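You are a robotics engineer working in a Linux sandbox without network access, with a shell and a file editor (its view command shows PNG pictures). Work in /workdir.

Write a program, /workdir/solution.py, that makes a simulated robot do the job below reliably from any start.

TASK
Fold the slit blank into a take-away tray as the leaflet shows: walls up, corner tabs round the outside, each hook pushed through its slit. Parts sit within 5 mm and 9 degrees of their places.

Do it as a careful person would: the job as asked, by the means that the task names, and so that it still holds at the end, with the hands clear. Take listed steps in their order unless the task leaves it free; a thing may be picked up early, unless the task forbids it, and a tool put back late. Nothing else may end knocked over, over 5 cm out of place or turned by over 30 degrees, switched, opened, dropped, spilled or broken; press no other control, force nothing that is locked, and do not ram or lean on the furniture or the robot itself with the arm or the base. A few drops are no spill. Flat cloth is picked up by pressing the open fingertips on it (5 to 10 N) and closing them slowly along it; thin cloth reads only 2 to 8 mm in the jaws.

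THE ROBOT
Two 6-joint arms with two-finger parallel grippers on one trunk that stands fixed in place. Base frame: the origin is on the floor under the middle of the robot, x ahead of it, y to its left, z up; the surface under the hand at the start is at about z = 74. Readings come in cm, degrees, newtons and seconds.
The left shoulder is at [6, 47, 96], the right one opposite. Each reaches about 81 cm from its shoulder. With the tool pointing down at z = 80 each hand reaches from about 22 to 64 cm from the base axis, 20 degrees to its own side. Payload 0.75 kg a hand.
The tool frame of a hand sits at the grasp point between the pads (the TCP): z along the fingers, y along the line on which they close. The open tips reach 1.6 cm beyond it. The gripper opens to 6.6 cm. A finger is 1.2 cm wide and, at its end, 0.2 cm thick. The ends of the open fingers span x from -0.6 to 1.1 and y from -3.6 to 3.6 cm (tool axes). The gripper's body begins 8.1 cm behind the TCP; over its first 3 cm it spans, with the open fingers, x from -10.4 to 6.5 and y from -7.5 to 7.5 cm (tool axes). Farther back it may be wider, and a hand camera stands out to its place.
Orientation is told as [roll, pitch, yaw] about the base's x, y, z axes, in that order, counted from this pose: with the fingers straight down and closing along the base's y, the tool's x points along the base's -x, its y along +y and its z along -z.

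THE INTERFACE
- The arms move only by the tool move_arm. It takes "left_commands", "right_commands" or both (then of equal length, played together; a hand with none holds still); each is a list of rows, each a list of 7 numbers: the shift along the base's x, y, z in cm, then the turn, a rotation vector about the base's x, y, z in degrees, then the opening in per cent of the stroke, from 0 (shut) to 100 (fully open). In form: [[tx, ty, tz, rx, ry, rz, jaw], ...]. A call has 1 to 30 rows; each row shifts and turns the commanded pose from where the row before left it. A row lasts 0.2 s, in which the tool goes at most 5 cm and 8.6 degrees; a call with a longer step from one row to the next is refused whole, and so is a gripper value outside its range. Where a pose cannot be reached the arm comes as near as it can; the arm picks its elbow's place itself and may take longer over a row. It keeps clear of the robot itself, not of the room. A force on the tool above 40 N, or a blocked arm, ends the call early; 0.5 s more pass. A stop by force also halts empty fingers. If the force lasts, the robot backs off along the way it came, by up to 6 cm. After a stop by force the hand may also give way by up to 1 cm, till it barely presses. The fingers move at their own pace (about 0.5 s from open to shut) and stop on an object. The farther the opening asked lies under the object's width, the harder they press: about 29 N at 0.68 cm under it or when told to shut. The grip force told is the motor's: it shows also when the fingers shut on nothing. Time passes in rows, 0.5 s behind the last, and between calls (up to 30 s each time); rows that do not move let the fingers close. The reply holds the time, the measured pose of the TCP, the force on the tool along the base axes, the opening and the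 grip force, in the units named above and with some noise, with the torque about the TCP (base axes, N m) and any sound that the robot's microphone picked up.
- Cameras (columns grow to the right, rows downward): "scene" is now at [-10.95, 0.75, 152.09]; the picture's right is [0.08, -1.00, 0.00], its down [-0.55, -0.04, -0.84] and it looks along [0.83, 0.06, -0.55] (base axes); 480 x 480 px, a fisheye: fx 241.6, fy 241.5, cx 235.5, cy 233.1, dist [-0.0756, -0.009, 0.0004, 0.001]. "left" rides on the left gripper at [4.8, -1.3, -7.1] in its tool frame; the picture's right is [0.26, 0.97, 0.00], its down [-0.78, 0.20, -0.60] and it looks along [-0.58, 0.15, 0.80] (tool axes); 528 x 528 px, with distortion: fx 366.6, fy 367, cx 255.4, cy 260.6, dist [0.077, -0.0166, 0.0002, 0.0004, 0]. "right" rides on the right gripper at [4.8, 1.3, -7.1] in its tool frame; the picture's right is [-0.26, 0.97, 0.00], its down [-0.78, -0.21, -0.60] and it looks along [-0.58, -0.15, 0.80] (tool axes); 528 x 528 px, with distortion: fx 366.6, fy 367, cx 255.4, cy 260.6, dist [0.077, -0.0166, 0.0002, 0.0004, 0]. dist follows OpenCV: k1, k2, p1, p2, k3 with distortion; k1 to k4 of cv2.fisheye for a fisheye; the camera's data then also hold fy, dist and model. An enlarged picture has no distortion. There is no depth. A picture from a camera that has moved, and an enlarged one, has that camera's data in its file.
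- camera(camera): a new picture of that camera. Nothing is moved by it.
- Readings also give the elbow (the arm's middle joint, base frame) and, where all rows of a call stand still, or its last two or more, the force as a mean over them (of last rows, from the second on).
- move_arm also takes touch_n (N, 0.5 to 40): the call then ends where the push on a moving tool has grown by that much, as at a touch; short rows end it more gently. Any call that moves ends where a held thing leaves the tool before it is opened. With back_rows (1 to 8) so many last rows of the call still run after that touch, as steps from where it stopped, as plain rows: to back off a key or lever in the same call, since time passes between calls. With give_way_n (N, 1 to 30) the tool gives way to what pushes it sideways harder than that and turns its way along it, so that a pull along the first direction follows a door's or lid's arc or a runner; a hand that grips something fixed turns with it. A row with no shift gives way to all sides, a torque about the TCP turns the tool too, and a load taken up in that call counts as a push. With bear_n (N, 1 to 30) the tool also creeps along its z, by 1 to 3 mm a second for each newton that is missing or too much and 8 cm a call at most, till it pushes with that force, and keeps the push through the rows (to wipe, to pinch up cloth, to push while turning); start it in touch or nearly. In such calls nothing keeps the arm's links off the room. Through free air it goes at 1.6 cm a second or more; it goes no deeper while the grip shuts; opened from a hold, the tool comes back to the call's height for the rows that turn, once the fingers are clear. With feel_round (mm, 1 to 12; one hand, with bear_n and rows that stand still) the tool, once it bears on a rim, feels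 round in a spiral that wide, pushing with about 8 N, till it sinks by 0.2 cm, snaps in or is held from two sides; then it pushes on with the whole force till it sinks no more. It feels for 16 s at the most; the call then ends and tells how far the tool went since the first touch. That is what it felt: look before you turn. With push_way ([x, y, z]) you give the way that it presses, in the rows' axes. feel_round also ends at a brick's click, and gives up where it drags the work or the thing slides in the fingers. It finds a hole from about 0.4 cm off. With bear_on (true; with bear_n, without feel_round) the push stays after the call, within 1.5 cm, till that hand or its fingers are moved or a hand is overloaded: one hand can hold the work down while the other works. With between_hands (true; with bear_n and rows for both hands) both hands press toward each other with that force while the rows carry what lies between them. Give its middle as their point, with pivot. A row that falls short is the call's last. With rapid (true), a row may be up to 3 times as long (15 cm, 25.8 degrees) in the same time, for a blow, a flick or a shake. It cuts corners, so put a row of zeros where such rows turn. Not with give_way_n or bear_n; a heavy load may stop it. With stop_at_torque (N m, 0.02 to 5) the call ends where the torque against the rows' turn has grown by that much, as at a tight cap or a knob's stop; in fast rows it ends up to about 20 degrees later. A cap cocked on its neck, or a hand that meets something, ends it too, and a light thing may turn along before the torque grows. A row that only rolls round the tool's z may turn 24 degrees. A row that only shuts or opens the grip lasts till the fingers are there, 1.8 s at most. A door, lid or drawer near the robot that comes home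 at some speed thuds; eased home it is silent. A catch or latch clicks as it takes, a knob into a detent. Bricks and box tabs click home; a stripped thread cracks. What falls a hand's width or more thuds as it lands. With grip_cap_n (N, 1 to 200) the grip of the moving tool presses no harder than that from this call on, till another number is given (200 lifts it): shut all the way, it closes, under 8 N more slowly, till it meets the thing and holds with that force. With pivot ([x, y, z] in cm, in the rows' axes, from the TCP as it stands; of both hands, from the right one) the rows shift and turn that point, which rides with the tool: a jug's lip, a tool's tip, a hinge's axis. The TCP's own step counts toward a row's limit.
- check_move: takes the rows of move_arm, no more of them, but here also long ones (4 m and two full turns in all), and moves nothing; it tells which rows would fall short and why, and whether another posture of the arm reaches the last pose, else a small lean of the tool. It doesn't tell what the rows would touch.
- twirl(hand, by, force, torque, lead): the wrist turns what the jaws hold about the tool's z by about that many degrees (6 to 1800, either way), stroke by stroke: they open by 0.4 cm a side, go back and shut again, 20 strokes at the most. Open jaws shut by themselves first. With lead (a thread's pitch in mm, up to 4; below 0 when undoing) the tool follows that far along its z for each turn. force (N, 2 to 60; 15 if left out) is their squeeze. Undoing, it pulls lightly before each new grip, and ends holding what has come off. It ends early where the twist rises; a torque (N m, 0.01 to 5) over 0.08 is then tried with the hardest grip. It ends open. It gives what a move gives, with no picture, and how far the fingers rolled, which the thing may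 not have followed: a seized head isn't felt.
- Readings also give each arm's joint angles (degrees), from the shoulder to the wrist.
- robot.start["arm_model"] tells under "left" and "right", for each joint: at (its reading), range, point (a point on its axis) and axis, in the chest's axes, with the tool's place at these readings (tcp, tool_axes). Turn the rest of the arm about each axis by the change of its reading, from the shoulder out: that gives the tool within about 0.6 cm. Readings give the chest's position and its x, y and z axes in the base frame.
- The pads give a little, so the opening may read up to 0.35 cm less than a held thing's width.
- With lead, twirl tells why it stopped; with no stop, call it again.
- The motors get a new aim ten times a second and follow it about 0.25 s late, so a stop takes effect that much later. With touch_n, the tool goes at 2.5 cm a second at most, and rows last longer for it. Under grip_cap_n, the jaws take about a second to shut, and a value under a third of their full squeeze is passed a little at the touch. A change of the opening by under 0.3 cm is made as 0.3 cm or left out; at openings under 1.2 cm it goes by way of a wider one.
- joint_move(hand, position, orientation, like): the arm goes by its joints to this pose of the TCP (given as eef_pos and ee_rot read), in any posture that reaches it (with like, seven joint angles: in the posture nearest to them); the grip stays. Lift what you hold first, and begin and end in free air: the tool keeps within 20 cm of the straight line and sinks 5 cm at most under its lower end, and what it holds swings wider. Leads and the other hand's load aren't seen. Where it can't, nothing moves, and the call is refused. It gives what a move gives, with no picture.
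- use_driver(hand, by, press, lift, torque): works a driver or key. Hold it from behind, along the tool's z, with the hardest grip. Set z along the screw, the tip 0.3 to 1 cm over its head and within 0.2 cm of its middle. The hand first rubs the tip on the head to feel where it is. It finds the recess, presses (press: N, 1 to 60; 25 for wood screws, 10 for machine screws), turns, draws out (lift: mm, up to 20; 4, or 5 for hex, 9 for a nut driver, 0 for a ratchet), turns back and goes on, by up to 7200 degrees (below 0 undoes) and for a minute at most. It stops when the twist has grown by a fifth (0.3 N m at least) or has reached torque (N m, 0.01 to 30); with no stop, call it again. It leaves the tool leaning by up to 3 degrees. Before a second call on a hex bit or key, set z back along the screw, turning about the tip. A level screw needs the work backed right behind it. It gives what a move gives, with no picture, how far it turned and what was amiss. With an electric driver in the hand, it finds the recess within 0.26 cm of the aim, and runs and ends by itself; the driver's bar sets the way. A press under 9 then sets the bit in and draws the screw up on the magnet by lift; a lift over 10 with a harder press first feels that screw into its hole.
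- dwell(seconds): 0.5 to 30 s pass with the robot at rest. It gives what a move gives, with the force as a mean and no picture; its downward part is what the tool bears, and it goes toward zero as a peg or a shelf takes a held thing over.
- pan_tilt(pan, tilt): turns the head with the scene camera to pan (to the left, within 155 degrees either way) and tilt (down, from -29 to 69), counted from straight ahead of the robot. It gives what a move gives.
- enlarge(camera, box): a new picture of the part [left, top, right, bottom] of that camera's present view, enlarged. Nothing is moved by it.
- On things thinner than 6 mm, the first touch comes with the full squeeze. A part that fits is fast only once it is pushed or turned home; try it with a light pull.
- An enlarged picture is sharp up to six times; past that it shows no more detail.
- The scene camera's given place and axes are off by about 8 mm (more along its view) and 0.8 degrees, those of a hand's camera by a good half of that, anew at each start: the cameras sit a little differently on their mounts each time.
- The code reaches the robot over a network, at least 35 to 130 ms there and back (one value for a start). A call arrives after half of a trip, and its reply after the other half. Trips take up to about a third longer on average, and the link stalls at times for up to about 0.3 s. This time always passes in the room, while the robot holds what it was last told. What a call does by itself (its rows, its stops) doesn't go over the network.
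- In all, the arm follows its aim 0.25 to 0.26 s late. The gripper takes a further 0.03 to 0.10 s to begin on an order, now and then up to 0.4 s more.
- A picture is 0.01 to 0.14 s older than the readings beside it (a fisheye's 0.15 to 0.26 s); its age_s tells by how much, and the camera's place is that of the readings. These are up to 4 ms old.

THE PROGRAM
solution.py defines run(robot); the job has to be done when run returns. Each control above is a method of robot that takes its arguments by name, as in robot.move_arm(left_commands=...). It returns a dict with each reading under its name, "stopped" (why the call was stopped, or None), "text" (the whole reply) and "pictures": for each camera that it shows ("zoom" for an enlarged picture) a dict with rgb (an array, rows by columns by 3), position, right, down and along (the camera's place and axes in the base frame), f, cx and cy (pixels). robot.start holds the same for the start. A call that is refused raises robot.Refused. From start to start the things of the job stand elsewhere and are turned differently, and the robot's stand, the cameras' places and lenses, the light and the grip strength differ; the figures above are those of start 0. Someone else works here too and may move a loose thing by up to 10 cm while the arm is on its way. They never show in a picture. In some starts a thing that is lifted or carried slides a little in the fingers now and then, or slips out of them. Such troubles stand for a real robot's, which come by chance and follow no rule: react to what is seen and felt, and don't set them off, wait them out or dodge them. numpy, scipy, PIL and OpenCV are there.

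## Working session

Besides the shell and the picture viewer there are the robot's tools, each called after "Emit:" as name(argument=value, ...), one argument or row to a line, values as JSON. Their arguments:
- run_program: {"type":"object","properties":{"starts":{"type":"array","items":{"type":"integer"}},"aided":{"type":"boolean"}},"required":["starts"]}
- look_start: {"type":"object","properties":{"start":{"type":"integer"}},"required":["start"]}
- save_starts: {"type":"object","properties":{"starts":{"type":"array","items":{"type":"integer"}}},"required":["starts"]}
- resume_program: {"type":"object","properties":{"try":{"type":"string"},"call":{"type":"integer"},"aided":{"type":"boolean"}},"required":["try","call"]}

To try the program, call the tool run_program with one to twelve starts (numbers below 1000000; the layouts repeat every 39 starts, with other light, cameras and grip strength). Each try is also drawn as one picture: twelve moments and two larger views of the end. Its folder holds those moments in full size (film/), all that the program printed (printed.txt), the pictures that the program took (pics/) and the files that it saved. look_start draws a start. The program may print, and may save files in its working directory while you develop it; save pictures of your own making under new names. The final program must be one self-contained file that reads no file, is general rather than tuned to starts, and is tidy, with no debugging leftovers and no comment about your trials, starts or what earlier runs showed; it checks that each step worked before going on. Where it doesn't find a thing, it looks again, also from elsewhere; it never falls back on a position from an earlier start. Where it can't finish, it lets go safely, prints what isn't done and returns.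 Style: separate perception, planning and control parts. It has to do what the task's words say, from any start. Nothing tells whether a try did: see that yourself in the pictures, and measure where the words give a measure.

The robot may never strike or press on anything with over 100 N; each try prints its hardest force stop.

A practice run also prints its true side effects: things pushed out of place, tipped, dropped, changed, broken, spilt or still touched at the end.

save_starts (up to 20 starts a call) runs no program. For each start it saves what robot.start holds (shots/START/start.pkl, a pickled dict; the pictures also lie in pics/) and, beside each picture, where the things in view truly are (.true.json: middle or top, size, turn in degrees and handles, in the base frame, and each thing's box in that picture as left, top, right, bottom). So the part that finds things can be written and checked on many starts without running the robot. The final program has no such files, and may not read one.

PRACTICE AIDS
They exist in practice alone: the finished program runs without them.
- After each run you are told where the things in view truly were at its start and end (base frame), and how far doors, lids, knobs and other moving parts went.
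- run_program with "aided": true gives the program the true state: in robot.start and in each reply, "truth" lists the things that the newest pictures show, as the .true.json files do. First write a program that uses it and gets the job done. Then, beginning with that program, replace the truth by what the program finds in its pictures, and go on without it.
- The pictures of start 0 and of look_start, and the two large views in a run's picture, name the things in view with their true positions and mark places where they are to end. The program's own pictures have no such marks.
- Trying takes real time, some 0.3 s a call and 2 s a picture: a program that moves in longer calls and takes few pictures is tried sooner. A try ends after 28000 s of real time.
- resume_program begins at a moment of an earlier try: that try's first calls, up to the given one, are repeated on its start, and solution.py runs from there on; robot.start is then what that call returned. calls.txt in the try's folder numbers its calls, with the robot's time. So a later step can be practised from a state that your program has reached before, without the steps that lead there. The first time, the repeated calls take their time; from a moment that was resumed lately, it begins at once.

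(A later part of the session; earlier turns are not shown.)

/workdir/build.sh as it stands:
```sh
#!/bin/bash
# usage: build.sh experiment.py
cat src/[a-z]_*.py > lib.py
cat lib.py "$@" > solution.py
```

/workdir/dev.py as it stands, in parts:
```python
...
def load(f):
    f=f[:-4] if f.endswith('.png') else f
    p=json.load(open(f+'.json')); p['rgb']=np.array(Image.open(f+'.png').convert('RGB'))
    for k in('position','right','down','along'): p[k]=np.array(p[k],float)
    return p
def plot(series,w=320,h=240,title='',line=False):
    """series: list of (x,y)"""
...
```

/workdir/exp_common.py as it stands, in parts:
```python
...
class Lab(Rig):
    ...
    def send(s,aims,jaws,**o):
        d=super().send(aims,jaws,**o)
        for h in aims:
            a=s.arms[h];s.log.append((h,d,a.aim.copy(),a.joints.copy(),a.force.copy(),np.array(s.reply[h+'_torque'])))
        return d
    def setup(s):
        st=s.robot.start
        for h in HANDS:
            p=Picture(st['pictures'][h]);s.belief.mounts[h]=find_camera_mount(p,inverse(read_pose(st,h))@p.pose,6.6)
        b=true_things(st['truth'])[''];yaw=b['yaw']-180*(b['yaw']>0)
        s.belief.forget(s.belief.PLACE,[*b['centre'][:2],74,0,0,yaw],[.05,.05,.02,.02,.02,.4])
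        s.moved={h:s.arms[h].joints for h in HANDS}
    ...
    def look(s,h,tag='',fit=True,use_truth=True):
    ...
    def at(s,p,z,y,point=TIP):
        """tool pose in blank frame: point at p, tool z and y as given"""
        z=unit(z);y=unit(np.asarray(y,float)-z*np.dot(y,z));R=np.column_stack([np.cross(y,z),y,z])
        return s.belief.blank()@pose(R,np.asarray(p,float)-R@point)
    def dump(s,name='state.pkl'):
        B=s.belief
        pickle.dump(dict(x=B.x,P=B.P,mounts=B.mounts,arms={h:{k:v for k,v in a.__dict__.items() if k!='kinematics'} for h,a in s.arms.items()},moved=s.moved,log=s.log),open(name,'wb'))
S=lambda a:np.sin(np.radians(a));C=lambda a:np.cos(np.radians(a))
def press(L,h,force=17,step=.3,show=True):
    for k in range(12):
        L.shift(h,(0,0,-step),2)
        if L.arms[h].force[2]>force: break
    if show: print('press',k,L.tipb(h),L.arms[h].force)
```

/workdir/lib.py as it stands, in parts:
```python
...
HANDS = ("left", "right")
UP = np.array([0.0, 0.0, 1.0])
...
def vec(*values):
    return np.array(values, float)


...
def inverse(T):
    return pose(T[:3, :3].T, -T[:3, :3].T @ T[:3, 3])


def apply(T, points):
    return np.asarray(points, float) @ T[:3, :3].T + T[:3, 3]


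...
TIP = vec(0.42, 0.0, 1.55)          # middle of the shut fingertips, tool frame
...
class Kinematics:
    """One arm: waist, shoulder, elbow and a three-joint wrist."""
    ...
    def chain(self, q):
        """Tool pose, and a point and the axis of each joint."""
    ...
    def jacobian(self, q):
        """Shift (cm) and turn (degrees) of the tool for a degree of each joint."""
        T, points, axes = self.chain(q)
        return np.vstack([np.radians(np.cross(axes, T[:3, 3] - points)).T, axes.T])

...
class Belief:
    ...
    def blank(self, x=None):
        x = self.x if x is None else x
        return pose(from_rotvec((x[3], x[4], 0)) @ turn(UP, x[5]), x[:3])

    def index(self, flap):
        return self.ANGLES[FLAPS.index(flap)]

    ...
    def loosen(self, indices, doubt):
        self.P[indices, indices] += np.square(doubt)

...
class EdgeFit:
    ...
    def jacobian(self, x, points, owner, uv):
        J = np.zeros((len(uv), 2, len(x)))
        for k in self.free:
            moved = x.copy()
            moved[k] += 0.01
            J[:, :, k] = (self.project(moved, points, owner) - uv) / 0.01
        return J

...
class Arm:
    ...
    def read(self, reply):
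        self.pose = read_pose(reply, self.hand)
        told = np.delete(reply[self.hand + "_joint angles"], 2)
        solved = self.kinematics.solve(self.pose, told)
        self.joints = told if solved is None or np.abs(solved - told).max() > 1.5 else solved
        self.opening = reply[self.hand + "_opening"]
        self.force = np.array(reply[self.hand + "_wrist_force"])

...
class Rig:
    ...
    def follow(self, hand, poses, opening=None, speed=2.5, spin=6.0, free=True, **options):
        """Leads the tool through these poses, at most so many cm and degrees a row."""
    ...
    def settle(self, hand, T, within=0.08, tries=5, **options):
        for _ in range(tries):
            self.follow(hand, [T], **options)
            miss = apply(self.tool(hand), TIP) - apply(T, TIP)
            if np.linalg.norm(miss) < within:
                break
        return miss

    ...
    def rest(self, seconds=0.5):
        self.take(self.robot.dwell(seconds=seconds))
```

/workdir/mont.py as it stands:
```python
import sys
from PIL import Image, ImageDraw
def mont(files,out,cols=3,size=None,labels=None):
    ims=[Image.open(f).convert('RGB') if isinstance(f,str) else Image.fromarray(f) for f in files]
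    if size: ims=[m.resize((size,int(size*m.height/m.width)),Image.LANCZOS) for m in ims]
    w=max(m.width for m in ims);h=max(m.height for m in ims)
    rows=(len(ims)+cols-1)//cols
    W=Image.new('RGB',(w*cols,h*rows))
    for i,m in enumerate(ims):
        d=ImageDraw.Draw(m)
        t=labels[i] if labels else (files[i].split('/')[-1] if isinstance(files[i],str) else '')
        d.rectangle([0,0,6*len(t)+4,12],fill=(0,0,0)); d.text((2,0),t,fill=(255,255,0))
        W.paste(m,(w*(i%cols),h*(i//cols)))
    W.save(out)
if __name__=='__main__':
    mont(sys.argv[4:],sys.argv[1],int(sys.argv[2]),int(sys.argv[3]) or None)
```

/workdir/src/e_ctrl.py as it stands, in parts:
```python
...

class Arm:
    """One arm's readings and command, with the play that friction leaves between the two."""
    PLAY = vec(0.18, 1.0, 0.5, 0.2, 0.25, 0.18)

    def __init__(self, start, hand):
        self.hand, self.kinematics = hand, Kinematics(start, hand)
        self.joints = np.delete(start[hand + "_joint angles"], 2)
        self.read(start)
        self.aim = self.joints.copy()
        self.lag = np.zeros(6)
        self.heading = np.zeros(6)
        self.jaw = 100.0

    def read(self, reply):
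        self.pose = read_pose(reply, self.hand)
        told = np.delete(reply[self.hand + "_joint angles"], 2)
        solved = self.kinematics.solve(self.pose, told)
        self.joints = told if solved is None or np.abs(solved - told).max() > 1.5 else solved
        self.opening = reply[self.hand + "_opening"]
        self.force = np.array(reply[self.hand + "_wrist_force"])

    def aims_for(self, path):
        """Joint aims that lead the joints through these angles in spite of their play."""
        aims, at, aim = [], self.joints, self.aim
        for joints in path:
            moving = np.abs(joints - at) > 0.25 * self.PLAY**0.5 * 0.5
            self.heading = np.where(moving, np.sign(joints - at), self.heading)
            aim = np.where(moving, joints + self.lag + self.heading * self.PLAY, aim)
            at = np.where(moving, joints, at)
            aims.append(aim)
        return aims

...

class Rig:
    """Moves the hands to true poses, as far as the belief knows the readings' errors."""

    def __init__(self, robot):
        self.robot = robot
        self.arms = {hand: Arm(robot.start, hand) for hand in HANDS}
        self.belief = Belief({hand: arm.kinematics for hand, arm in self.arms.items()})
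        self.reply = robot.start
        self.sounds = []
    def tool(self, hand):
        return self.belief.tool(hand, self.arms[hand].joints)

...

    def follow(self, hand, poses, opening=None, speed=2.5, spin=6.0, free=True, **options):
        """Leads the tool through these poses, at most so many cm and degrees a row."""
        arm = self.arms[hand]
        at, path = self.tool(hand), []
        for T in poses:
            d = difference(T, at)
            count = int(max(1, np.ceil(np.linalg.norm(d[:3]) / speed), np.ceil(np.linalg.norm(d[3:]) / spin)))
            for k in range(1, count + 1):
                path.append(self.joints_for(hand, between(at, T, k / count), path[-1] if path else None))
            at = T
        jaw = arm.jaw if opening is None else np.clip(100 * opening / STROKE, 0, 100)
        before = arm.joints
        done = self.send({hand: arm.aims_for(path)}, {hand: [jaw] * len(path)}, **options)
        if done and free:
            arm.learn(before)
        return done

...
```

Emit:
run_program(
  starts=[33],
  aided=true,
)

```text
start 33: the program ran to its end; ended at 72 s after 63 calls; force stops 0; side effects: none; picture: runs/017_start33/film.png
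truly, at the start (base frame, cm): slit tray blank middle [35.4, 0.9, 74.1], turned -87.0 degrees; slit tray blank back left hook middle [47.1, 20.6, 74.1], turned to 0.0 degrees (shut 90.0, open 0.0); slit tray blank left end wall middle [34.4, 17.8, 74.1], turned to 0.0 degrees (shut 90.0, open 0.0); slit tray blank back left corner tab middle [47.3, 18.4, 74.1], turned to 0.0 degrees (shut 90.0, open 0.0); slit tray blank right end wall middle [36.4, -16.1, 74.1], turned to 0.0 degrees (shut 90.0, open 0.0); slit tray blank front right corner tab middle [23.4, -16.7, 74.1], turned to 0.0 degrees (shut 90.0, open 0.0); slit tray blank back side wall middle [48.1, 1.6, 74.1], turned to 0.0 degrees (shut 90.0, open 0.0); slit tray blank back right corner tab middle [49.2, -15.2, 74.1], turned to 0.0 degrees (shut 90.0, open 0.0); slit tray blank front side wall middle [22.6, 0.1, 74.1], turned to 0.0 degrees (shut 90.0, open 0.0); slit tray blank back right hook middle [49.3, -17.4, 74.1], turned to 0.0 degrees (shut 90.0, open 0.0)
truly, at the end (base frame, cm): slit tray blank middle [35.2, 8.9, 74.1], turned -89.0 degrees; slit tray blank front side wall middle [22.4, 8.7, 74.1], turned to 0.1 degrees (shut 90.0, open 0.0); slit tray blank back side wall middle [47.9, 9.1, 74.1], turned to 0.1 degrees (shut 90.0, open 0.0); slit tray blank left end wall middle [34.9, 25.8, 74.1], turned to 0.3 degrees (shut 90.0, open 0.0); slit tray blank front left corner tab middle [22.0, 25.5, 74.1], turned to 0.1 degrees (shut 90.0, open 0.0); slit tray blank back left corner tab middle [47.8, 25.9, 74.1], turned to 0.0 degrees (shut 90.0, open 0.0); slit tray blank right end wall middle [35.4, -8.1, 74.1], turned to 0.1 degrees (shut 90.0, open 0.0); slit tray blank front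 left hook middle [22.0, 27.7, 74.1], turned to -0.0 degrees (shut 90.0, open 0.0); slit tray blank back left hook middle [47.8, 28.1, 74.1], turned to -0.0 degrees (shut 90.0, open 0.0); slit tray blank front right corner tab middle [22.5, -8.1, 74.1], turned to 0.1 degrees (shut 90.0, open 0.0); slit tray blank back right corner tab middle [48.3, -7.7, 74.1], turned to 0.1 degrees (shut 90.0, open 0.0); slit tray blank front right hook middle [22.5, -10.3, 74.1], turned to -0.0 degrees (shut 90.0, open 0.0); slit tray blank back right hook middle [48.3, -9.9, 74.1], turned to -0.0 degrees (shut 90.0, open 0.0); tray leaflet middle [74.6, -3.1, 87.3], turned -98.0 degrees
truly, parts that move: slit tray blank back left hook turns from 90 (shut) to 0 (open) degrees: 0 at the start, 0 to 0 on the way, -0 at the end; slit tray blank left end wall turns from 90 (shut) to 0 (open) degrees: 0 at the start, 0 to 0.3 on the way, 0.3 at the end; slit tray blank back left corner tab turns from 90 (shut) to 0 (open) degrees: 0 at the start, 0 to 0 on the way, 0 at the end; slit tray blank right end wall turns from 90 (shut) to 0 (open) degrees: 0 at the start, 0 to 0.1 on the way, 0.1 at the end; slit tray blank front right corner tab turns from 90 (shut) to 0 (open) degrees: 0 at the start, 0 to 0.1 on the way, 0.1 at the end; slit tray blank back side wall turns from 90 (shut) to 0 (open) degrees: 0 at the start, 0 to 0.1 on the way, 0.1 at the end; slit tray blank back right corner tab turns from 90 (shut) to 0 (open) degrees: 0 at the start, 0 to 0.1 on the way, 0.1 at the end; slit tray blank front side wall turns from 90 (shut) to 0 (open) degrees: 0 at the start, 0 to 0.1 on the way, 0.1 at the end
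: the arm would meet the robot's body; short by 0.8 cm and 0.0 degrees; no clear posture reaches the last pose from here)
down cam right -5 74.5 right hand would fall short: row 14, 15, 16, 17, 18, 19, 20, 21, 22, 23, 24, 25, 26, 27 (row 14: the arm would meet the robot's body; short by 0.8 cm and 0.0 degrees; no clear posture reaches the last pose from here)
down cam right -15 80 right hand would fall short: row 15, 16, 17, 18, 19, 20, 21, 22, 23, 24, 25, 26, 27 (row 15: the arm would meet the robot's body; short by 0.5 cm and 0.0 degrees; no clear posture reaches the last pose from here)
lean front30 -15 74.5 right hand would fall short: row 8, 9, 10, 11, 12, 13, 14, 15, 16, 17, 18, 19, 20, 21, 22, 23, 24, 25, 26, 27 (row 8: the arm would meet the robot's body; short by 0.9 cm and 0.0 degrees; no clear posture reaches the last pose from here)
lean front30 -25 74.5 right hand would fall short: row 8, 9, 10, 11, 12, 13, 14, 15, 16, 17, 18, 19, 20, 21, 22, 23, 24, 25, 26, 27 (row 8: the arm would meet the robot's body; short by 0.9 cm and 0.0 degrees; no clear posture reaches the last pose from here)
lean front30 -5 74.5 right hand would fall short: row 8, 9, 10, 11, 12, 13, 14, 15, 16, 17, 18, 19, 20, 21, 22, 23, 24, 25, 26, 27 (row 8: the arm would meet the robot's body; short by 0.9 cm and 0.0 degrees; no clear posture reaches the last pose from here)
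lean front30 -15 80 right hand would fall short: row 12, 13, 14, 15, 16, 17, 18, 19, 20, 21, 22, 23, 24, 25, 26, 27 (row 12: the arm would meet the robot's body; short by 1.1 cm and 0.0 degrees; no clear posture reaches the last pose from here)
 left 343 0.80 corr [ 0.14  0.21 -0.3   0.92 -0.86 -1.42] tip [-13.44  -7.95   7.31]  ([35.4, 0.9, 74.1], -87.0, 0)
 left 187 0.89 corr [ 0.04  0.15  0.22 -0.12  0.06 -0.56] tip [-2.28 -0.13  1.69]  ([35.4, 0.9, 74.1], -87.0, 0)
press 7 [-1.59  0.08  0.26] [-3.2  4.6 15.1]
held  ([35.4, 0.7, 74.1], -87.0, 0)
[34.84  8.74 75.84] [  4.3 -11.4   5.5]
(0, 8, 0)  ([35.0, 6.7, 74.1], -87.0, 0)
[31.9  10.17 75.89] [ 9.2 -5.8  9.2]
(-5, 0, 0)  ([32.2, 8.0, 74.1], -87.0, 0)
[30.84  2.17 75.89] [-4.7 10.8 12.1]
(0, -8, 0)  ([31.3, 0.5, 74.1], -83.0, 0)
[34.33  1.33 75.84] [-9.8 11.  11.9]
(5, 0, 0)  ([34.5, -0.6, 74.1], -86.0, 0)
[35.29  1.65 75.88] [ 0.4 -2.4 14.3]
25  ([35.5, -1.6, 74.1], -86.0, 0)
[34.79  1.2  75.83] [-6.7  6.3  9. ]
-50  ([35.5, 0.3, 74.1], -87.0, 0)
[35.6   1.95 75.84] [ 3.3 -3.6 14.1]
25  ([35.7, -0.2, 74.1], -87.0, 0)
end  ([35.2, 8.2, 74.1], -89.0, 0)
```

```bash
cd /workdir && head -22 runs/017*/printed.txt
```

```text
down cam front -15 74.5 right hand would fall short: row 18, 19, 20, 21, 22, 23, 24, 25, 26, 27 (row 18: the arm would meet the robot's body; short by 1.2 cm and 0.0 degrees; no clear posture reaches the last pose from here)
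down cam front -25 74.5 right hand would fall short: row 18, 19, 20, 21, 22, 23, 24, 25, 26, 27 (row 18: the arm would meet the robot's body; short by 1.2 cm and 0.0 degrees; no clear posture reaches the last pose from here)
down cam front -5 74.5 right hand would fall short: row 18, 19, 20, 21, 22, 23, 24, 25, 26, 27 (row 18: the arm would meet the robot's body; short by 1.2 cm and 0.0 degrees; no clear posture reaches the last pose from here)
down cam front -15 80 right hand would fall short: row 19, 20, 21, 22, 23, 24, 25, 26, 27 (row 19: the arm would meet the robot's body; short by 0.8 cm and 0.0 degrees; no clear posture reaches the last pose from here)
down cam back -15 74.5 right hand would fall short: row 17, 18, 19, 20, 21, 22, 23, 24, 25, 26, 27 (row 17: the arm would meet the robot's body; short by 1.0 cm and 0.0 degrees; no clear posture reaches the last pose from here)
down cam back -25 74.5 right hand would fall short: row 17, 18, 19, 20, 21, 22, 23, 24, 25, 26, 27 (row 17: the arm would meet the robot's body; short by 0.9 cm and 0.0 degrees; no clear posture reaches the last pose from here)
down cam back -5 74.5 right hand would fall short: row 17, 18, 19, 20, 21, 22, 23, 24, 25, 26, 27 (row 17: the arm would meet the robot's body; short by 0.9 cm and 0.0 degrees; no clear posture reaches the last pose from here)
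down cam back -15 80 right hand would fall short: row 18, 19, 20, 21, 22, 23, 24, 25, 26, 27 (row 18: the arm would meet the robot's body; short by 0.5 cm and 0.0 degrees; no clear posture reaches the last pose from here)
lean45 cam front -15 74.5 right hand would fall short: row 14, 15, 16, 17, 18, 19, 20, 21, 22, 23, 24, 25, 26, 27 (row 14: the arm would meet the robot's body; short by 1.1 cm and 0.0 degrees; no clear posture reaches the last pose from here)
lean45 cam front -25 74.5 right hand would fall short: row 14, 15, 16, 17, 18, 19, 20, 21, 22, 23, 24, 25, 26, 27 (row 14: the arm would meet the robot's body; short by 1.0 cm and 0.0 degrees; no clear posture reaches the last pose from here)
lean45 cam front -5 74.5 right hand would fall short: row 14, 15, 16, 17, 18, 19, 20, 21, 22, 23, 24, 25, 26, 27 (row 14: the arm would meet the robot's body; short by 1.0 cm and 0.0 degrees; no clear posture reaches the last pose from here)
lean45 cam front -15 80 right hand would fall short: row 18, 19, 20, 21, 22, 23, 24, 25, 26, 27 (row 18: the arm would meet the robot's body; short by 1.3 cm and 0.0 degrees; no clear posture reaches the last pose from here)
down cam right -15 74.5 right hand would fall short: row 14, 15, 16, 17, 18, 19, 20, 21, 22, 23, 24, 25, 26, 27 (row 14: the arm would meet the robot's body; short by 0.8 cm and 0.0 degrees; no clear posture reaches the last pose from here)
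down cam right -25 74.5 right hand would fall short: row 14, 15, 16, 17, 18, 19, 20, 21, 22, 23, 24, 25, 26, 27 (row 14: the arm would meet the robot's body; short by 0.8 cm and 0.0 degrees; no clear posture reaches the last pose from here)
down cam right -5 74.5 right hand would fall short: row 14, 15, 16, 17, 18, 19, 20, 21, 22, 23, 24, 25, 26, 27 (row 14: the arm would meet the robot's body; short by 0.8 cm and 0.0 degrees; no clear posture reaches the last pose from here)
down cam right -15 80 right hand would fall short: row 15, 16, 17, 18, 19, 20, 21, 22, 23, 24, 25, 26, 27 (row 15: the arm would meet the robot's body; short by 0.5 cm and 0.0 degrees; no clear posture reaches the last pose from here)
lean front30 -15 74.5 right hand would fall short: row 8, 9, 10, 11, 12, 13, 14, 15, 16, 17, 18, 19, 20, 21, 22, 23, 24, 25, 26, 27 (row 8: the arm would meet the robot's body; short by 0.9 cm and 0.0 degrees; no clear posture reaches the last pose from here)
lean front30 -25 74.5 right hand would fall short: row 8, 9, 10, 11, 12, 13, 14, 15, 16, 17, 18, 19, 20, 21, 22, 23, 24, 25, 26, 27 (row 8: the arm would meet the robot's body; short by 0.9 cm and 0.0 degrees; no clear posture reaches the last pose from here)
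lean front30 -5 74.5 right hand would fall short: row 8, 9, 10, 11, 12, 13, 14, 15, 16, 17, 18, 19, 20, 21, 22, 23, 24, 25, 26, 27 (row 8: the arm would meet the robot's body; short by 0.9 cm and 0.0 degrees; no clear posture reaches the last pose from here)
lean front30 -15 80 right hand would fall short: row 12, 13, 14, 15, 16, 17, 18, 19, 20, 21, 22, 23, 24, 25, 26, 27 (row 12: the arm would meet the robot's body; short by 1.1 cm and 0.0 degrees; no clear posture reaches the last pose from here)
 left 343 0.80 corr [ 0.14  0.21 -0.3   0.92 -0.86 -1.42] tip [-13.44  -7.95   7.31]  ([35.4, 0.9, 74.1], -87.0, 0)
 left 187 0.89 corr [ 0.04  0.15  0.22 -0.12  0.06 -0.56] tip [-2.28 -0.13  1.69]  ([35.4, 0.9, 74.1], -87.0, 0)
```

```bash
cd /workdir && cat > t6.py <<'EOF'
import pickle,sys,glob
exec(open('lib.py').read())
from dev import plot
np.set_printoptions(precision=3,suppress=True,linewidth=200)
st=pickle.load(open('shots/33/start.pkl','rb'))
log=pickle.load(open(glob.glob('runs/%s*/state.pkl'%sys.argv[1])[-1],'rb'))['log']
ims=[]
for h in HANDS:
    K=Kinematics(st,h);D=[];T=[]
    for hh,d,aim,q,F,M in log:
        if hh!=h or not d: continue
        J=K.jacobian(q);tau=J[:3].T@F*np.degrees(1)/100+J[3:].T@M
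        D.append(aim-q);T.append(-tau)
    D=np.array(D);T=np.array(T)
    if len(D)<5: continue
    for j in range(6):
        c=np.polyfit(D[:,j],T[:,j],1);print(h,j,c,np.std(T[:,j]-np.polyval(c,D[:,j])))
        ims.append(plot([(D[:,j],T[:,j])],title=f'{h} {j}'))
from mont import mont
mont(ims,'m0.png',3)
EOF
python3 t6.py 017
```

```text
left 0 [ 1.071 -0.667] 0.3342814152281952
left 1 [2.412 2.094] 2.0027306464370356
left 2 [3.452 2.148] 2.201482098818239
left 3 [0.417 0.433] 0.25046013570464615
left 4 [0.85 0.51] 1.852099987664754
left 5 [ 0.1   -0.095] 0.06810284138549212
right 0 [-0.018 -0.028] 0.6281169740828082
right 1 [ 1.386 -0.354] 0.6946209631020439
right 2 [0.284 0.199] 2.3243162161179733
right 3 [-0.114 -0.215] 0.09591658752752284
right 4 [0.424 0.625] 1.184504035280872
right 5 [-0.009 -0.007] 0.059986954667702916
```

View /workdir/m0.png

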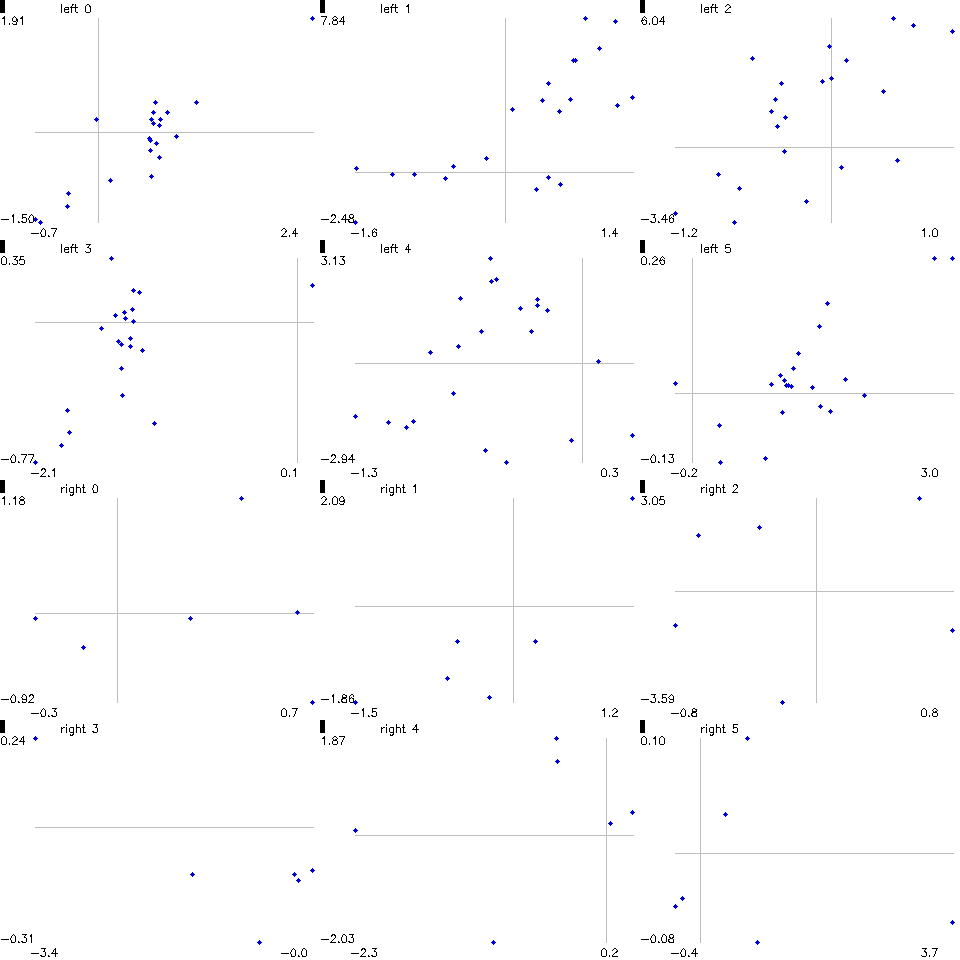

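```bash
cd /workdir && cat > e5.py <<'EOF'
def run(robot):
    L=Lab(robot);L.setup()
    R=L.arms['right'];D=[]
    for a,y in ((0,(0,1,0)),(40,(-1,0,0))):
        z=(-S(a),0,-C(a))
        L.follow('right',[L.at((23,3,5),z,y)],opening=0);L.rest();L.look('right')
        L.settle('right',L.at((23,3,1),z,y));press(L,'right',18)
        base=R.aim.copy();d=[]
        for j,dl in enumerate((2.0,.4,.5,.6,.5,2.5)):
            for k in (1,-1,0):
                q=base.copy();q[j]+=k*dl
                L.send({'right':[q]*3},{'right':[0]*3});L.rest(1.5)
                d.append((R.aim.copy(),R.joints.copy(),R.force.copy(),np.array(L.reply['right_torque'])))
        D.append(d)
        L.follow('right',[L.at((23,3,5),z,y)],free=False)
        L.follow('right',[L.at((23,3,8),z,y)])
        base=R.aim.copy();d=[]
        for j,dl in enumerate((.6,2.5,1.5,.8,.8,.8)):
            for k in (1,.75,.5,.25,0,-.25,-.5,-.75,-1,-.75,-.5,-.25,0,.25,.5,0):
                q=base.copy();q[j]+=k*dl
                L.send({'right':[q]*4},{'right':[0]*4})
                d.append((R.aim.copy(),R.joints.copy(),R.force.copy(),np.array(L.reply['right_torque'])))
        D.append(d)
    pickle.dump(D,open('ident.pkl','wb'))
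EOF
./build.sh exp_common.py e5.py
```

```text
(no output)
```

Emit:
run_program(
  starts=[33],
  aided=true,
)

```text
start 33: the program ran to its end; ended at 420 s after 295 calls; force stops 0; side effects: none; picture: runs/018_start33/film.png
truly, at the start (base frame, cm): slit tray blank middle [35.4, 0.9, 74.1], turned -87.0 degrees; slit tray blank back left hook middle [47.1, 20.6, 74.1], turned to 0.0 degrees (shut 90.0, open 0.0); slit tray blank left end wall middle [34.4, 17.8, 74.1], turned to 0.0 degrees (shut 90.0, open 0.0); slit tray blank back left corner tab middle [47.3, 18.4, 74.1], turned to 0.0 degrees (shut 90.0, open 0.0); slit tray blank right end wall middle [36.4, -16.1, 74.1], turned to 0.0 degrees (shut 90.0, open 0.0); slit tray blank front right corner tab middle [23.4, -16.7, 74.1], turned to 0.0 degrees (shut 90.0, open 0.0); slit tray blank back side wall middle [48.1, 1.6, 74.1], turned to 0.0 degrees (shut 90.0, open 0.0); slit tray blank back right corner tab middle [49.2, -15.2, 74.1], turned to 0.0 degrees (shut 90.0, open 0.0); slit tray blank front side wall middle [22.6, 0.1, 74.1], turned to 0.0 degrees (shut 90.0, open 0.0); slit tray blank back right hook middle [49.3, -17.4, 74.1], turned to 0.0 degrees (shut 90.0, open 0.0)
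truly, at the end (base frame, cm): slit tray blank middle [35.4, 0.9, 74.1], turned -87.0 degrees; slit tray blank right end wall middle [36.4, -16.1, 74.1], turned to 0.0 degrees (shut 90.0, open 0.0); slit tray blank front right corner tab middle [23.4, -16.7, 74.1], turned to 0.0 degrees (shut 90.0, open 0.0); slit tray blank back left hook middle [47.1, 20.6, 74.1], turned to 0.0 degrees (shut 90.0, open 0.0); slit tray blank left end wall middle [34.4, 17.8, 74.1], turned to 0.0 degrees (shut 90.0, open 0.0); slit tray blank back left corner tab middle [47.3, 18.4, 74.1], turned to 0.0 degrees (shut 90.0, open 0.0); slit tray blank back side wall middle [48.1, 1.6, 74.1], turned to 0.0 degrees (shut 90.0, open 0.0); slit tray blank front side wall middle [22.6, 0.1, 74.1], turned to 0.0 degrees (shut 90.0, open 0.0); tray leaflet middle [74.6, -3.1, 87.3], turned -98.0 degrees
truly, parts that move: slit tray blank back left hook turns from 90 (shut) to 0 (open) degrees: 0 at the start, 0 to 0 on the way, 0 at the end; slit tray blank left end wall turns from 90 (shut) to 0 (open) degrees: 0 at the start, 0 to 0 on the way, 0 at the end; slit tray blank back left corner tab turns from 90 (shut) to 0 (open) degrees: 0 at the start, 0 to 0 on the way, 0 at the end; slit tray blank right end wall turns from 90 (shut) to 0 (open) degrees: 0 at the start, 0 to 0 on the way, 0 at the end; slit tray blank front right corner tab turns from 90 (shut) to 0 (open) degrees: 0 at the start, 0 to 0 on the way, 0 at the end; slit tray blank back side wall turns from 90 (shut) to 0 (open) degrees: 0 at the start, 0 to 0 on the way, 0 at the end; slit tray blank back right corner tab turns from 90 (shut) to 0 (open) degrees: 0 at the start, 0 to 0 on the way, 0 at the end; slit tray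 blank front side wall turns from 90 (shut) to 0 (open) degrees: 0 at the start, 0 to 0 on the way, 0 at the end
 right 0 0.00 corr [0. 0. 0. 0. 0. 0.] tip [23.53  2.46  4.72]  ([35.4, 0.9, 74.1], -87.0, 0)
press 10 [22.59  3.71  0.15] [-10.4  -7.7  21.3]
 right 63 0.38 corr [0. 0. 0. 0. 0. 0.] tip [23.19  3.27  4.88]  ([35.4, 0.9, 74.1], -87.0, 0)
press 1 [23.02  3.08  0.95] [-12.7  -9.3  19.8]
```

```bash
cd /workdir && cat > t7.py <<'EOF'
import pickle,sys,glob
exec(open('lib.py').read())
from dev import plot
from mont import mont
np.set_printoptions(precision=2,suppress=True,linewidth=200)
st=pickle.load(open('shots/33/start.pkl','rb'))
D=pickle.load(open(sorted(glob.glob('runs/*/ident.pkl'))[-1],'rb'))
K=Kinematics(st,'right');ims=[]
for d in (D[0],D[2]):
    A,Q,F,M=[np.array(c) for c in zip(*d)]
    J=K.jacobian(Q[0]);print('q',Q[0])
    tau=-(F@J[:3]*np.degrees(1)/100+M@J[3:])
    for j in range(6):
        i=3*j;print(j,'daim',(A[i]-A[i+1])[j],'dq',Q[i]-Q[i+1],'dF',F[i]-F[i+1],'dM',M[i]-M[i+1],'dtau',tau[i]-tau[i+1])
for d in (D[1],D[3]):
    A,Q,F,M=[np.array(c) for c in zip(*d)]
    J=K.jacobian(Q[0]);tau=-(F@J[:3]*np.degrees(1)/100+M@J[3:])
    for j in range(6):
        s=slice(16*j,16*j+16)
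        ims.append(plot([(A[s,j]-A[s,j].mean(),Q[s,j]-A[s,j].mean())],title=f'q vs aim {j}',line=True,w=240,h=200))
    for j in range(6):
        s=slice(16*j,16*j+16)
        ims.append(plot([(A[s,j]-Q[s,j],tau[s,j])],title=f'tau vs err {j}',line=True,w=240,h=200))
mont(ims,'m0.png',6)
EOF
python3 t7.py
```

```text
q [ 36.23  33.39 103.95  -0.08  40.91 122.8 ]
0 daim 4.0 dq [ 0.15 -0.01  0.04 -0.46  0.04  0.19] dF [ -0.2 -12.7   2.7] dM [ 0.14 -0.18 -0.19] dtau [ 4.49 -0.18 -2.43  1.18 -1.29 -0.19]
1 daim 0.7999999999999972 dq [-0.02  0.02 -0.01  0.   -0.01 -0.02] dF [2.5 1.8 9. ] dM [-0.01  0.41 -0.06] dtau [ 0.07  4.11  2.84 -0.2   0.33 -0.07]
2 daim 1.0 dq [-0.03 -0.07  0.16  0.04 -0.22  0.04] dF [10.8  7.8  0.4] dM [-0.27  0.1   0.09] dtau [-0.05  2.64  5.45  0.19  2.43  0.1 ]
3 daim 1.2000000000000002 dq [-0.06  0.01 -0.03  0.21  0.05 -0.12] dF [ 4.4  2.5 -0.3] dM [-0.36  0.28  0.14] dtau [0.11 0.45 1.61 0.26 0.56 0.14]
4 daim 1.0 dq [-0.03  0.   -0.04  0.08  0.12 -0.09] dF [-1.   0.8 -5.5] dM [ 0.12 -0.51  0.04] dtau [-0.56 -1.92 -0.81  0.01  0.38  0.05]
5 daim 5.0 dq [ 0.17  0.01 -0.   -0.41  0.17  4.47] dF [ 1.7 -0.2  2.3] dM [ 0.27 -0.24  0.07] dtau [0.42 1.58 1.36 0.15 0.62 0.07]
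q [ 17.71  34.17 116.34  69.77  42.04 -44.82]
0 daim 4.0 dq [ 0.13 -0.16  0.08 -0.26 -0.28 -0.23] dF [ -0.8 -13.6   5. ] dM [-0.01  0.13  0.05] dtau [ 4.4   0.89 -1.25  0.84  0.68 -0.05]
1 daim 0.7999999999999972 dq [ 0.    0.    0.03  0.1  -0.06 -0.02] dF [-0.3 -1.6  6.9] dM [0.15 0.17 0.18] dtau [ 0.29  2.48  0.81 -0.22 -0.8   0.03]
2 daim 1.0 dq [-0.02  0.   -0.   -0.02  0.02  0.15] dF [ 8.5  3.5 -2.7] dM [ 0.19  0.   -0.1 ] dtau [ 0.95  0.8   3.36 -1.05  1.07 -0.07]
3 daim 1.1999999999999886 dq [ 0.01 -0.04  0.06  0.09 -0.06  0.  ] dF [ 3.8 -0.7 -2.5] dM [0.2  0.29 0.51] dtau [ 0.64 -0.54  0.74  0.17  0.32  0.21]
4 daim 1.0 dq [-0.04  0.01  0.03  0.12  0.07 -0.14] dF [-1.1  0.8 -3.8] dM [-0.41 -0.46 -0.25] dtau [-0.29 -1.36 -0.7   0.32  0.76  0.09]
5 daim 5.0 dq [-0.03  0.    0.01 -0.12 -0.07  4.03] dF [ 2.3 -0.7 -2.3] dM [0.28 0.15 0.22] dtau [ 0.57 -0.58  0.34  0.03  0.24  0.08]
```

View /workdir/m0.png

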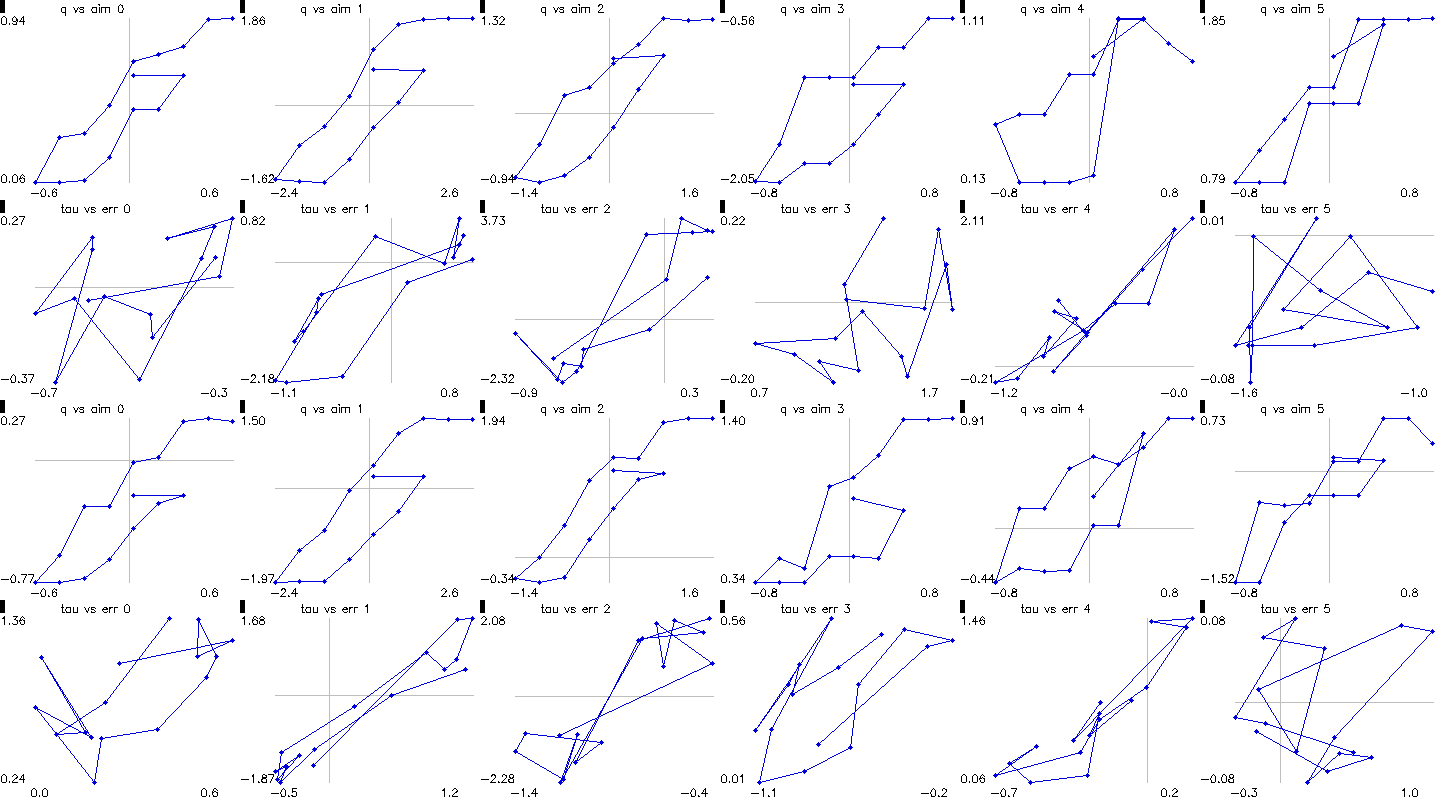

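```bash
cd /workdir && python3 - <<'EOF'
s=open('src/e_ctrl.py').read()
a=s.index("class Arm:");b=s.index("    def read(self, reply):")
s=s[:a]+'''class Arm:
    """One arm's readings and command, with the play that friction leaves between the two."""
    PLAY = vec(0.18, 0.75, 0.45, 0.22, 0.25, 0.15)      # degrees
    STIFFNESS = vec(1.1, 4.2, 4.2, 3.0, 3.0, 3.0)       # N m per degree

    def __init__(self, start, hand):
        self.hand, self.kinematics = hand, Kinematics(start, hand)
        self.joints = np.delete(start[hand + "_joint angles"], 2)
        self.read(start)
        self.aim = self.joints.copy()
        self.lag, self.play = np.zeros(6), self.PLAY.copy()
        self.heading, self.load = np.zeros(6), np.zeros(6)
        self.jaw = 100.0

'''+s[b:]
a=s.index("    def aims_for(");b=s.index("class Rig:")
s=s[:a]+'''    def load_for(self, force, point):
        """By how much the aims must lie beyond the joints for this point of the tool to push with this force."""
        T, points, axes = self.kinematics.chain(self.joints)
        return np.cross(axes, apply(T, point) - points) @ force / 100 / self.STIFFNESS

    def aims_for(self, path, load):
        """Joint aims that lead the joints through these angles in spite of their play."""
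        aims, at, before = [], self.joints, self.heading
        for k, joints in enumerate(path):
            moving = np.abs(joints - at) > 0.1 * self.PLAY**0.5
            self.heading = np.where(moving, np.sign(joints - at), self.heading)
            at = np.where(moving, joints, at)
            aims.append(at + self.lag + self.heading * self.play + self.load + (load - self.load) * (k + 1) / len(path))
        self.load, self.reversed, self.goal = load, self.heading != before, at
        return aims

    def learn(self, before, gain=0.7):
        """After a move that nothing held up: how far each joint came to rest from where it was sent."""
        miss = self.goal - self.joints
        near = np.abs(self.goal - before).max() < 3
        play = np.clip(self.play + 0.5 * gain * miss * self.heading * (self.reversed & near), 0.5 * self.PLAY, 1.5 * self.PLAY)
        self.lag += gain * miss - (play - self.play) * self.heading
        self.play = play


'''+s[b:]
s=s.replace("def follow(self, hand, poses, opening=None, speed=2.5, spin=6.0, free=True, **options):","def follow(self, hand, poses, opening=None, speed=2.5, spin=6.0, free=True, force=(0, 0, 0), point=TIP, **options):")
s=s.replace("{hand: arm.aims_for(path)}","{hand: arm.aims_for(path, arm.load_for(force, point))}")
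open('src/e_ctrl.py','w').write(s)
EOF
cat >> exp_common.py <<'EOF'
class Scoop:
    """crease point c (blank frame), outward direction o, radius r"""
    def __init__(s,L,h,c,o,r,tilt,show=False):
        s.L,s.h,s.c,s.o,s.r,s.a,s.show=L,h,vec(*c),vec(*o),r,tilt,show
        s.side=np.cross(UP,s.o);s.z=-S(tilt)*s.o-C(tilt)*UP
        s.sg=1 if h=='right' else -1
        s.y=-s.sg*s.o;s.pt=TIP+vec(0,-s.sg*3.3,0);s.arm=L.arms[h]
    def T(s,d,z,v=0): return s.L.at(s.c+d*s.o+z*UP+v*s.side,s.z,s.y,s.pt)
    def tip(s):
        p=apply(inverse(s.L.belief.blank())@s.L.tool(s.h),s.pt)-s.c
        return vec(p@s.o,p[2],p@s.side)
    def F(s,fd,fz): return s.L.belief.blank()[:3,:3]@(fd*s.o+fz*UP)
    def st(s,t):
        if s.show: print('   ',t,s.tip(),s.L.belief.blank()[:3,:3].T@s.arm.force)
    def go(s,d,z,v=0,fd=0,fz=0,**o): s.L.follow(s.h,[s.T(d,z,v)],force=s.F(fd,fz),point=s.pt,**o)
    def approach(s,gap=.3):
        L=s.L
        s.go(s.r+1.5,1.6,opening=6.6);L.rest();L.look(s.h)
        s.go(s.r+gap,.9);s.go(s.r+gap,.8);L.rest();L.look(s.h)
        s.go(s.r+gap,.6);s.go(s.r+gap,.45);s.st('over')
        z=s.tip()[1];low=z
        for k in range(12):
            z-=.12;p=s.tip();s.go(s.r+gap,z,free=False)
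            if z<s.tip()[1]-.2 and p[1]-s.tip()[1]<.04: break
        s.st('down');s.z0=s.tip()[1]
    def engage(s,P):
        for f in (.5,1,1):
            d,z,v=s.tip();s.go(min(d,s.r+.1),s.z0-.03,v,-P*f,-2,free=False);s.st('push')
        return s.tip()[0]>s.r-.3
    def lift(s,P,top,step=.15,k=0):
        d0=s.tip()[0];s.r0=d0;extra=0
        for i in range(60):
            d,z,v=s.tip();z-=s.z0
            t=np.degrees(np.arctan2(z,d-d0+s.r));r=np.hypot(z,d-d0+s.r)
            if r<s.r-.35: return False
            if t>top: return True
            t2=t+np.degrees((step+extra)/s.r);T=k*t
            s.go(d0-s.r+r*C(t2),s.z0+r*S(t2),v,-P*C(t2)-T*S(t2),-P*S(t2)+T*C(t2),free=False,speed=.1);s.st('lift %.0f'%t)
            d1,z1,_=s.tip();got=np.hypot(d1-d,z1-s.z0-z)*np.sign(np.arctan2(z1-s.z0,d1-d0+s.r)-np.radians(t))
            extra=np.clip(extra+.6*(step-got),-.1,1.2)
        return False
EOF
cat > e3.py <<'EOF'
def run(robot):
    L=Lab(robot);L.setup()
    robot.pan_tilt(pan=-10,tilt=55)
    z=(S(10),0,-C(10))
    L.follow('left',[L.at((-13,-8,8),z,(0,1,0))]);L.rest();L.look('left')
    L.follow('left',[L.at((-6,3,2),z,(0,1,0))],opening=0)
    L.settle('left',L.at((-6,3,.5),z,(0,1,0)))
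    press(L,'left',17)
    L.belief.loosen([0,1,5],[.3,.3,1])
    spy=lambda t:L.spy(apply(L.belief.blank(),(17,3,1)),t)
    res=[]
    for i,(a,P) in enumerate(((30,5),(20,5),(10,5),(0,5),(20,3),(10,3),(0,3),(10,8),(45,3))):
        print('---',a,P)
        s=Scoop(L,'right',(15.05,3,0),(1,0,0),3.79,a,show=True)
        s.approach()
        e=s.engage(P);p=s.tip()
        ok=e and s.lift(P,9,k=.07)
        spy('%d %d'%(a,P));res.append((a,P,e,ok,L.true['end',1],s.z0,p,s.tip()))
        s.go(5.5,1.5,free=False)
    for r in res: print(r)
    print(L.arms['right'].play)
EOF
./build.sh exp_common.py e3.py
```

```text
(no output)
```

Emit:
run_program(
  starts=[33],
  aided=true,
)

```text
start 33: the program ran to its end; ended at 214 s after 241 calls; force stops 0; side effects: hooked tray is still touched; picture: runs/019_start33/film.png
truly, at the start (base frame, cm): slit tray blank middle [35.4, 0.9, 74.1], turned -87.0 degrees; slit tray blank back left hook middle [47.1, 20.6, 74.1], turned to 0.0 degrees (shut 90.0, open 0.0); slit tray blank left end wall middle [34.4, 17.8, 74.1], turned to 0.0 degrees (shut 90.0, open 0.0); slit tray blank back left corner tab middle [47.3, 18.4, 74.1], turned to 0.0 degrees (shut 90.0, open 0.0); slit tray blank right end wall middle [36.4, -16.1, 74.1], turned to 0.0 degrees (shut 90.0, open 0.0); slit tray blank front right corner tab middle [23.4, -16.7, 74.1], turned to 0.0 degrees (shut 90.0, open 0.0); slit tray blank back side wall middle [48.1, 1.6, 74.1], turned to 0.0 degrees (shut 90.0, open 0.0); slit tray blank back right corner tab middle [49.2, -15.2, 74.1], turned to 0.0 degrees (shut 90.0, open 0.0); slit tray blank front side wall middle [22.6, 0.1, 74.1], turned to 0.0 degrees (shut 90.0,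 open 0.0); slit tray blank back right hook middle [49.3, -17.4, 74.1], turned to 0.0 degrees (shut 90.0, open 0.0)
truly, at the end (base frame, cm): slit tray blank middle [35.8, 0.3, 74.1], turned -87.0 degrees; slit tray blank right end wall middle [36.7, -16.6, 74.1], turned to 0.0 degrees (shut 90.0, open 0.0); slit tray blank back side wall middle [48.6, 1.0, 74.1], turned to 0.0 degrees (shut 90.0, open 0.0); slit tray blank back right hook middle [49.7, -18.0, 74.1], turned to -0.0 degrees (shut 90.0, open 0.0); slit tray blank back right corner tab middle [49.6, -15.8, 74.1], turned to 0.0 degrees (shut 90.0, open 0.0); slit tray blank left end wall middle [34.9, 17.3, 74.1], turned to 0.1 degrees (shut 90.0, open 0.0); slit tray blank back left corner tab middle [47.8, 17.8, 74.1], turned to 0.0 degrees (shut 90.0, open 0.0); slit tray blank front right hook middle [23.9, -19.3, 74.1], turned to -0.0 degrees (shut 90.0, open 0.0); slit tray blank front side wall middle [23.1, -0.3, 74.1], turned to 0.0 degrees (shut 90.0, open 0.0); slit tray blank front right corner tab middle [23.8, -17.1, 74.1], turned to 0.0 degrees (shut 90.0, open 0.0); slit tray blank front left corner tab middle [22.0, 16.4, 74.1], turned to 0.0 degrees (shut 90.0, open 0.0); tray leaflet middle [74.6, -3.1, 87.3], turned -98.0 degrees
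truly, parts that move: slit tray blank back left hook turns from 90 (shut) to 0 (open) degrees: 0 at the start, 0 to 0 on the way, -0 at the end; slit tray blank left end wall turns from 90 (shut) to 0 (open) degrees: 0 at the start, 0 to 0.1 on the way, 0.1 at the end; slit tray blank back left corner tab turns from 90 (shut) to 0 (open) degrees: 0 at the start, 0 to 0 on the way, 0 at the end; slit tray blank right end wall turns from 90 (shut) to 0 (open) degrees: 0 at the start, 0 to 8 on the way, 0 at the end; slit tray blank front right corner tab turns from 90 (shut) to 0 (open) degrees: 0 at the start, 0 to 0 on the way, 0 at the end; slit tray blank back side wall turns from 90 (shut) to 0 (open) degrees: 0 at the start, 0 to 0 on the way, 0 at the end; slit tray blank back right corner tab turns from 90 (shut) to 0 (open) degrees: 0 at the start, 0 to 0 on the way, 0 at the end; slit tray blank front side wall turns from 90 (shut) to 0 (open) degrees: 0 at the start, 0 to 0 on the way, 0 at the end
.96 corr [-0.03  0.03 -0.01  0.02 -0.07 -0.01] tip [16.86  3.09  2.22]  ([35.8, 0.3, 74.1], -87.0, 0)
 right 157 0.96 corr [ 0.01 -0.02  0.01 -0.03 -0.03 -0.03] tip [15.79  3.03  1.38]  ([35.8, 0.3, 74.1], -87.0, 0)
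    over [ 4.19  0.35 -0.06] [ 5.96 -9.56  2.3 ]
    down [ 4.18 -0.11 -0.02] [ 2.56 -2.45  9.4 ]
    push [ 3.89 -0.12 -0.03] [ 11.63 -10.19   9.8 ]
    push [ 3.81 -0.1  -0.02] [ 9.06 -1.02  7.4 ]
    push [ 3.81 -0.11 -0.03] [10.02 -1.68  7.2 ]
    lift 0 [ 3.79  0.02 -0.02] [ 7.03  0.39 -8.9 ]
    lift 2 [ 3.78  0.07 -0.01] [ 2.11  8.79 -7.9 ]
    lift 3 [ 3.77  0.12 -0.01] [ 3.35  7.72 -8.4 ]
    lift 3 [ 3.75  0.28 -0.  ] [ 4.    5.08 -8.3 ]
    lift 6 [ 3.75  0.45 -0.03] [ 1.55  7.72 -8.8 ]
    lift 8 [ 2.05  0.86 -1.12] [-2.71  1.66 -8.1 ]
10 8  ([35.8, 0.3, 74.1], -87.0, 0)
--- 45 3
 right 230 0.81 corr [-0.06 -0.    0.12  0.1   0.02  0.02] tip [17.83  3.25  4.32]  ([35.8, 0.3, 74.1], -87.0, 0)
 right 177 0.86 corr [ 0.01  0.01 -0.03 -0.08 -0.12 -0.07] tip [16.77  3.03  3.08]  ([35.8, 0.3, 74.1], -87.0, 0)
    over [4.04 0.56 0.19] [ 2.63 -6.46  4.9 ]
    down [4.05 0.1  0.03] [ 3.26 -7.7   6.3 ]
    push [4.04 0.09 0.05] [ 6.44 -4.68  7.6 ]
    push [3.98 0.1  0.01] [ 7.38 -7.44  7.7 ]
    push [ 3.76  0.1  -0.  ] [ 6.08 -5.66  5.3 ]
    lift -0 [ 3.11  0.49 -0.4 ] [ 0.76 -0.75 -7.5 ]
45 3  ([35.8, 0.3, 74.1], -87.0, 0)
(30, 5, np.True_, False, 0.0, np.float64(-0.038334652928986745), array([ 3.8 , -0.03,  0.03]), array([ 2.75,  0.32, -0.69]))
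(20, 5, np.True_, False, 0.0, np.float64(-0.12379288274725608), array([ 3.9 , -0.1 , -0.04]), array([ 2.93,  0.19, -1.18]))
(10, 5, np.True_, False, 1.1, np.float64(-0.1549114305987045), array([ 3.94, -0.16, -0.04]), array([ 2.93,  0.36, -1.18]))
(0, 5, np.True_, False, 0.9, np.float64(0.014369592064785497), array([3.86, 0.03, 0.04]), array([ 3.07,  0.26, -0.86]))
(20, 3, np.True_, False, 1.4, np.float64(-0.1299839356493342), array([ 3.98, -0.13,  0.11]), array([ 3.41,  0.23, -0.52]))
(10, 3, np.True_, False, 0.3, np.float64(-0.13029224535112682), array([ 4.11, -0.13, -0.01]), array([ 3.22,  0.66, -0.73]))
(0, 3, np.True_, False, 0.3, np.float64(0.0155054424703982), array([4.05, 0.05, 0.1 ]), array([ 3.55,  0.16, -0.13]))
(10, 8, np.True_, False, 0.3, np.float64(-0.11087751554160485), array([ 3.81, -0.11, -0.03]), array([ 2.05,  0.86, -1.12]))
(45, 3, np.True_, False, 0.0, np.float64(0.10006290761862946), array([ 3.76,  0.1 , -0.  ]), array([ 3.11,  0.49, -0.4 ]))
[0.09 0.87 0.46 0.33 0.3  0.19]
```

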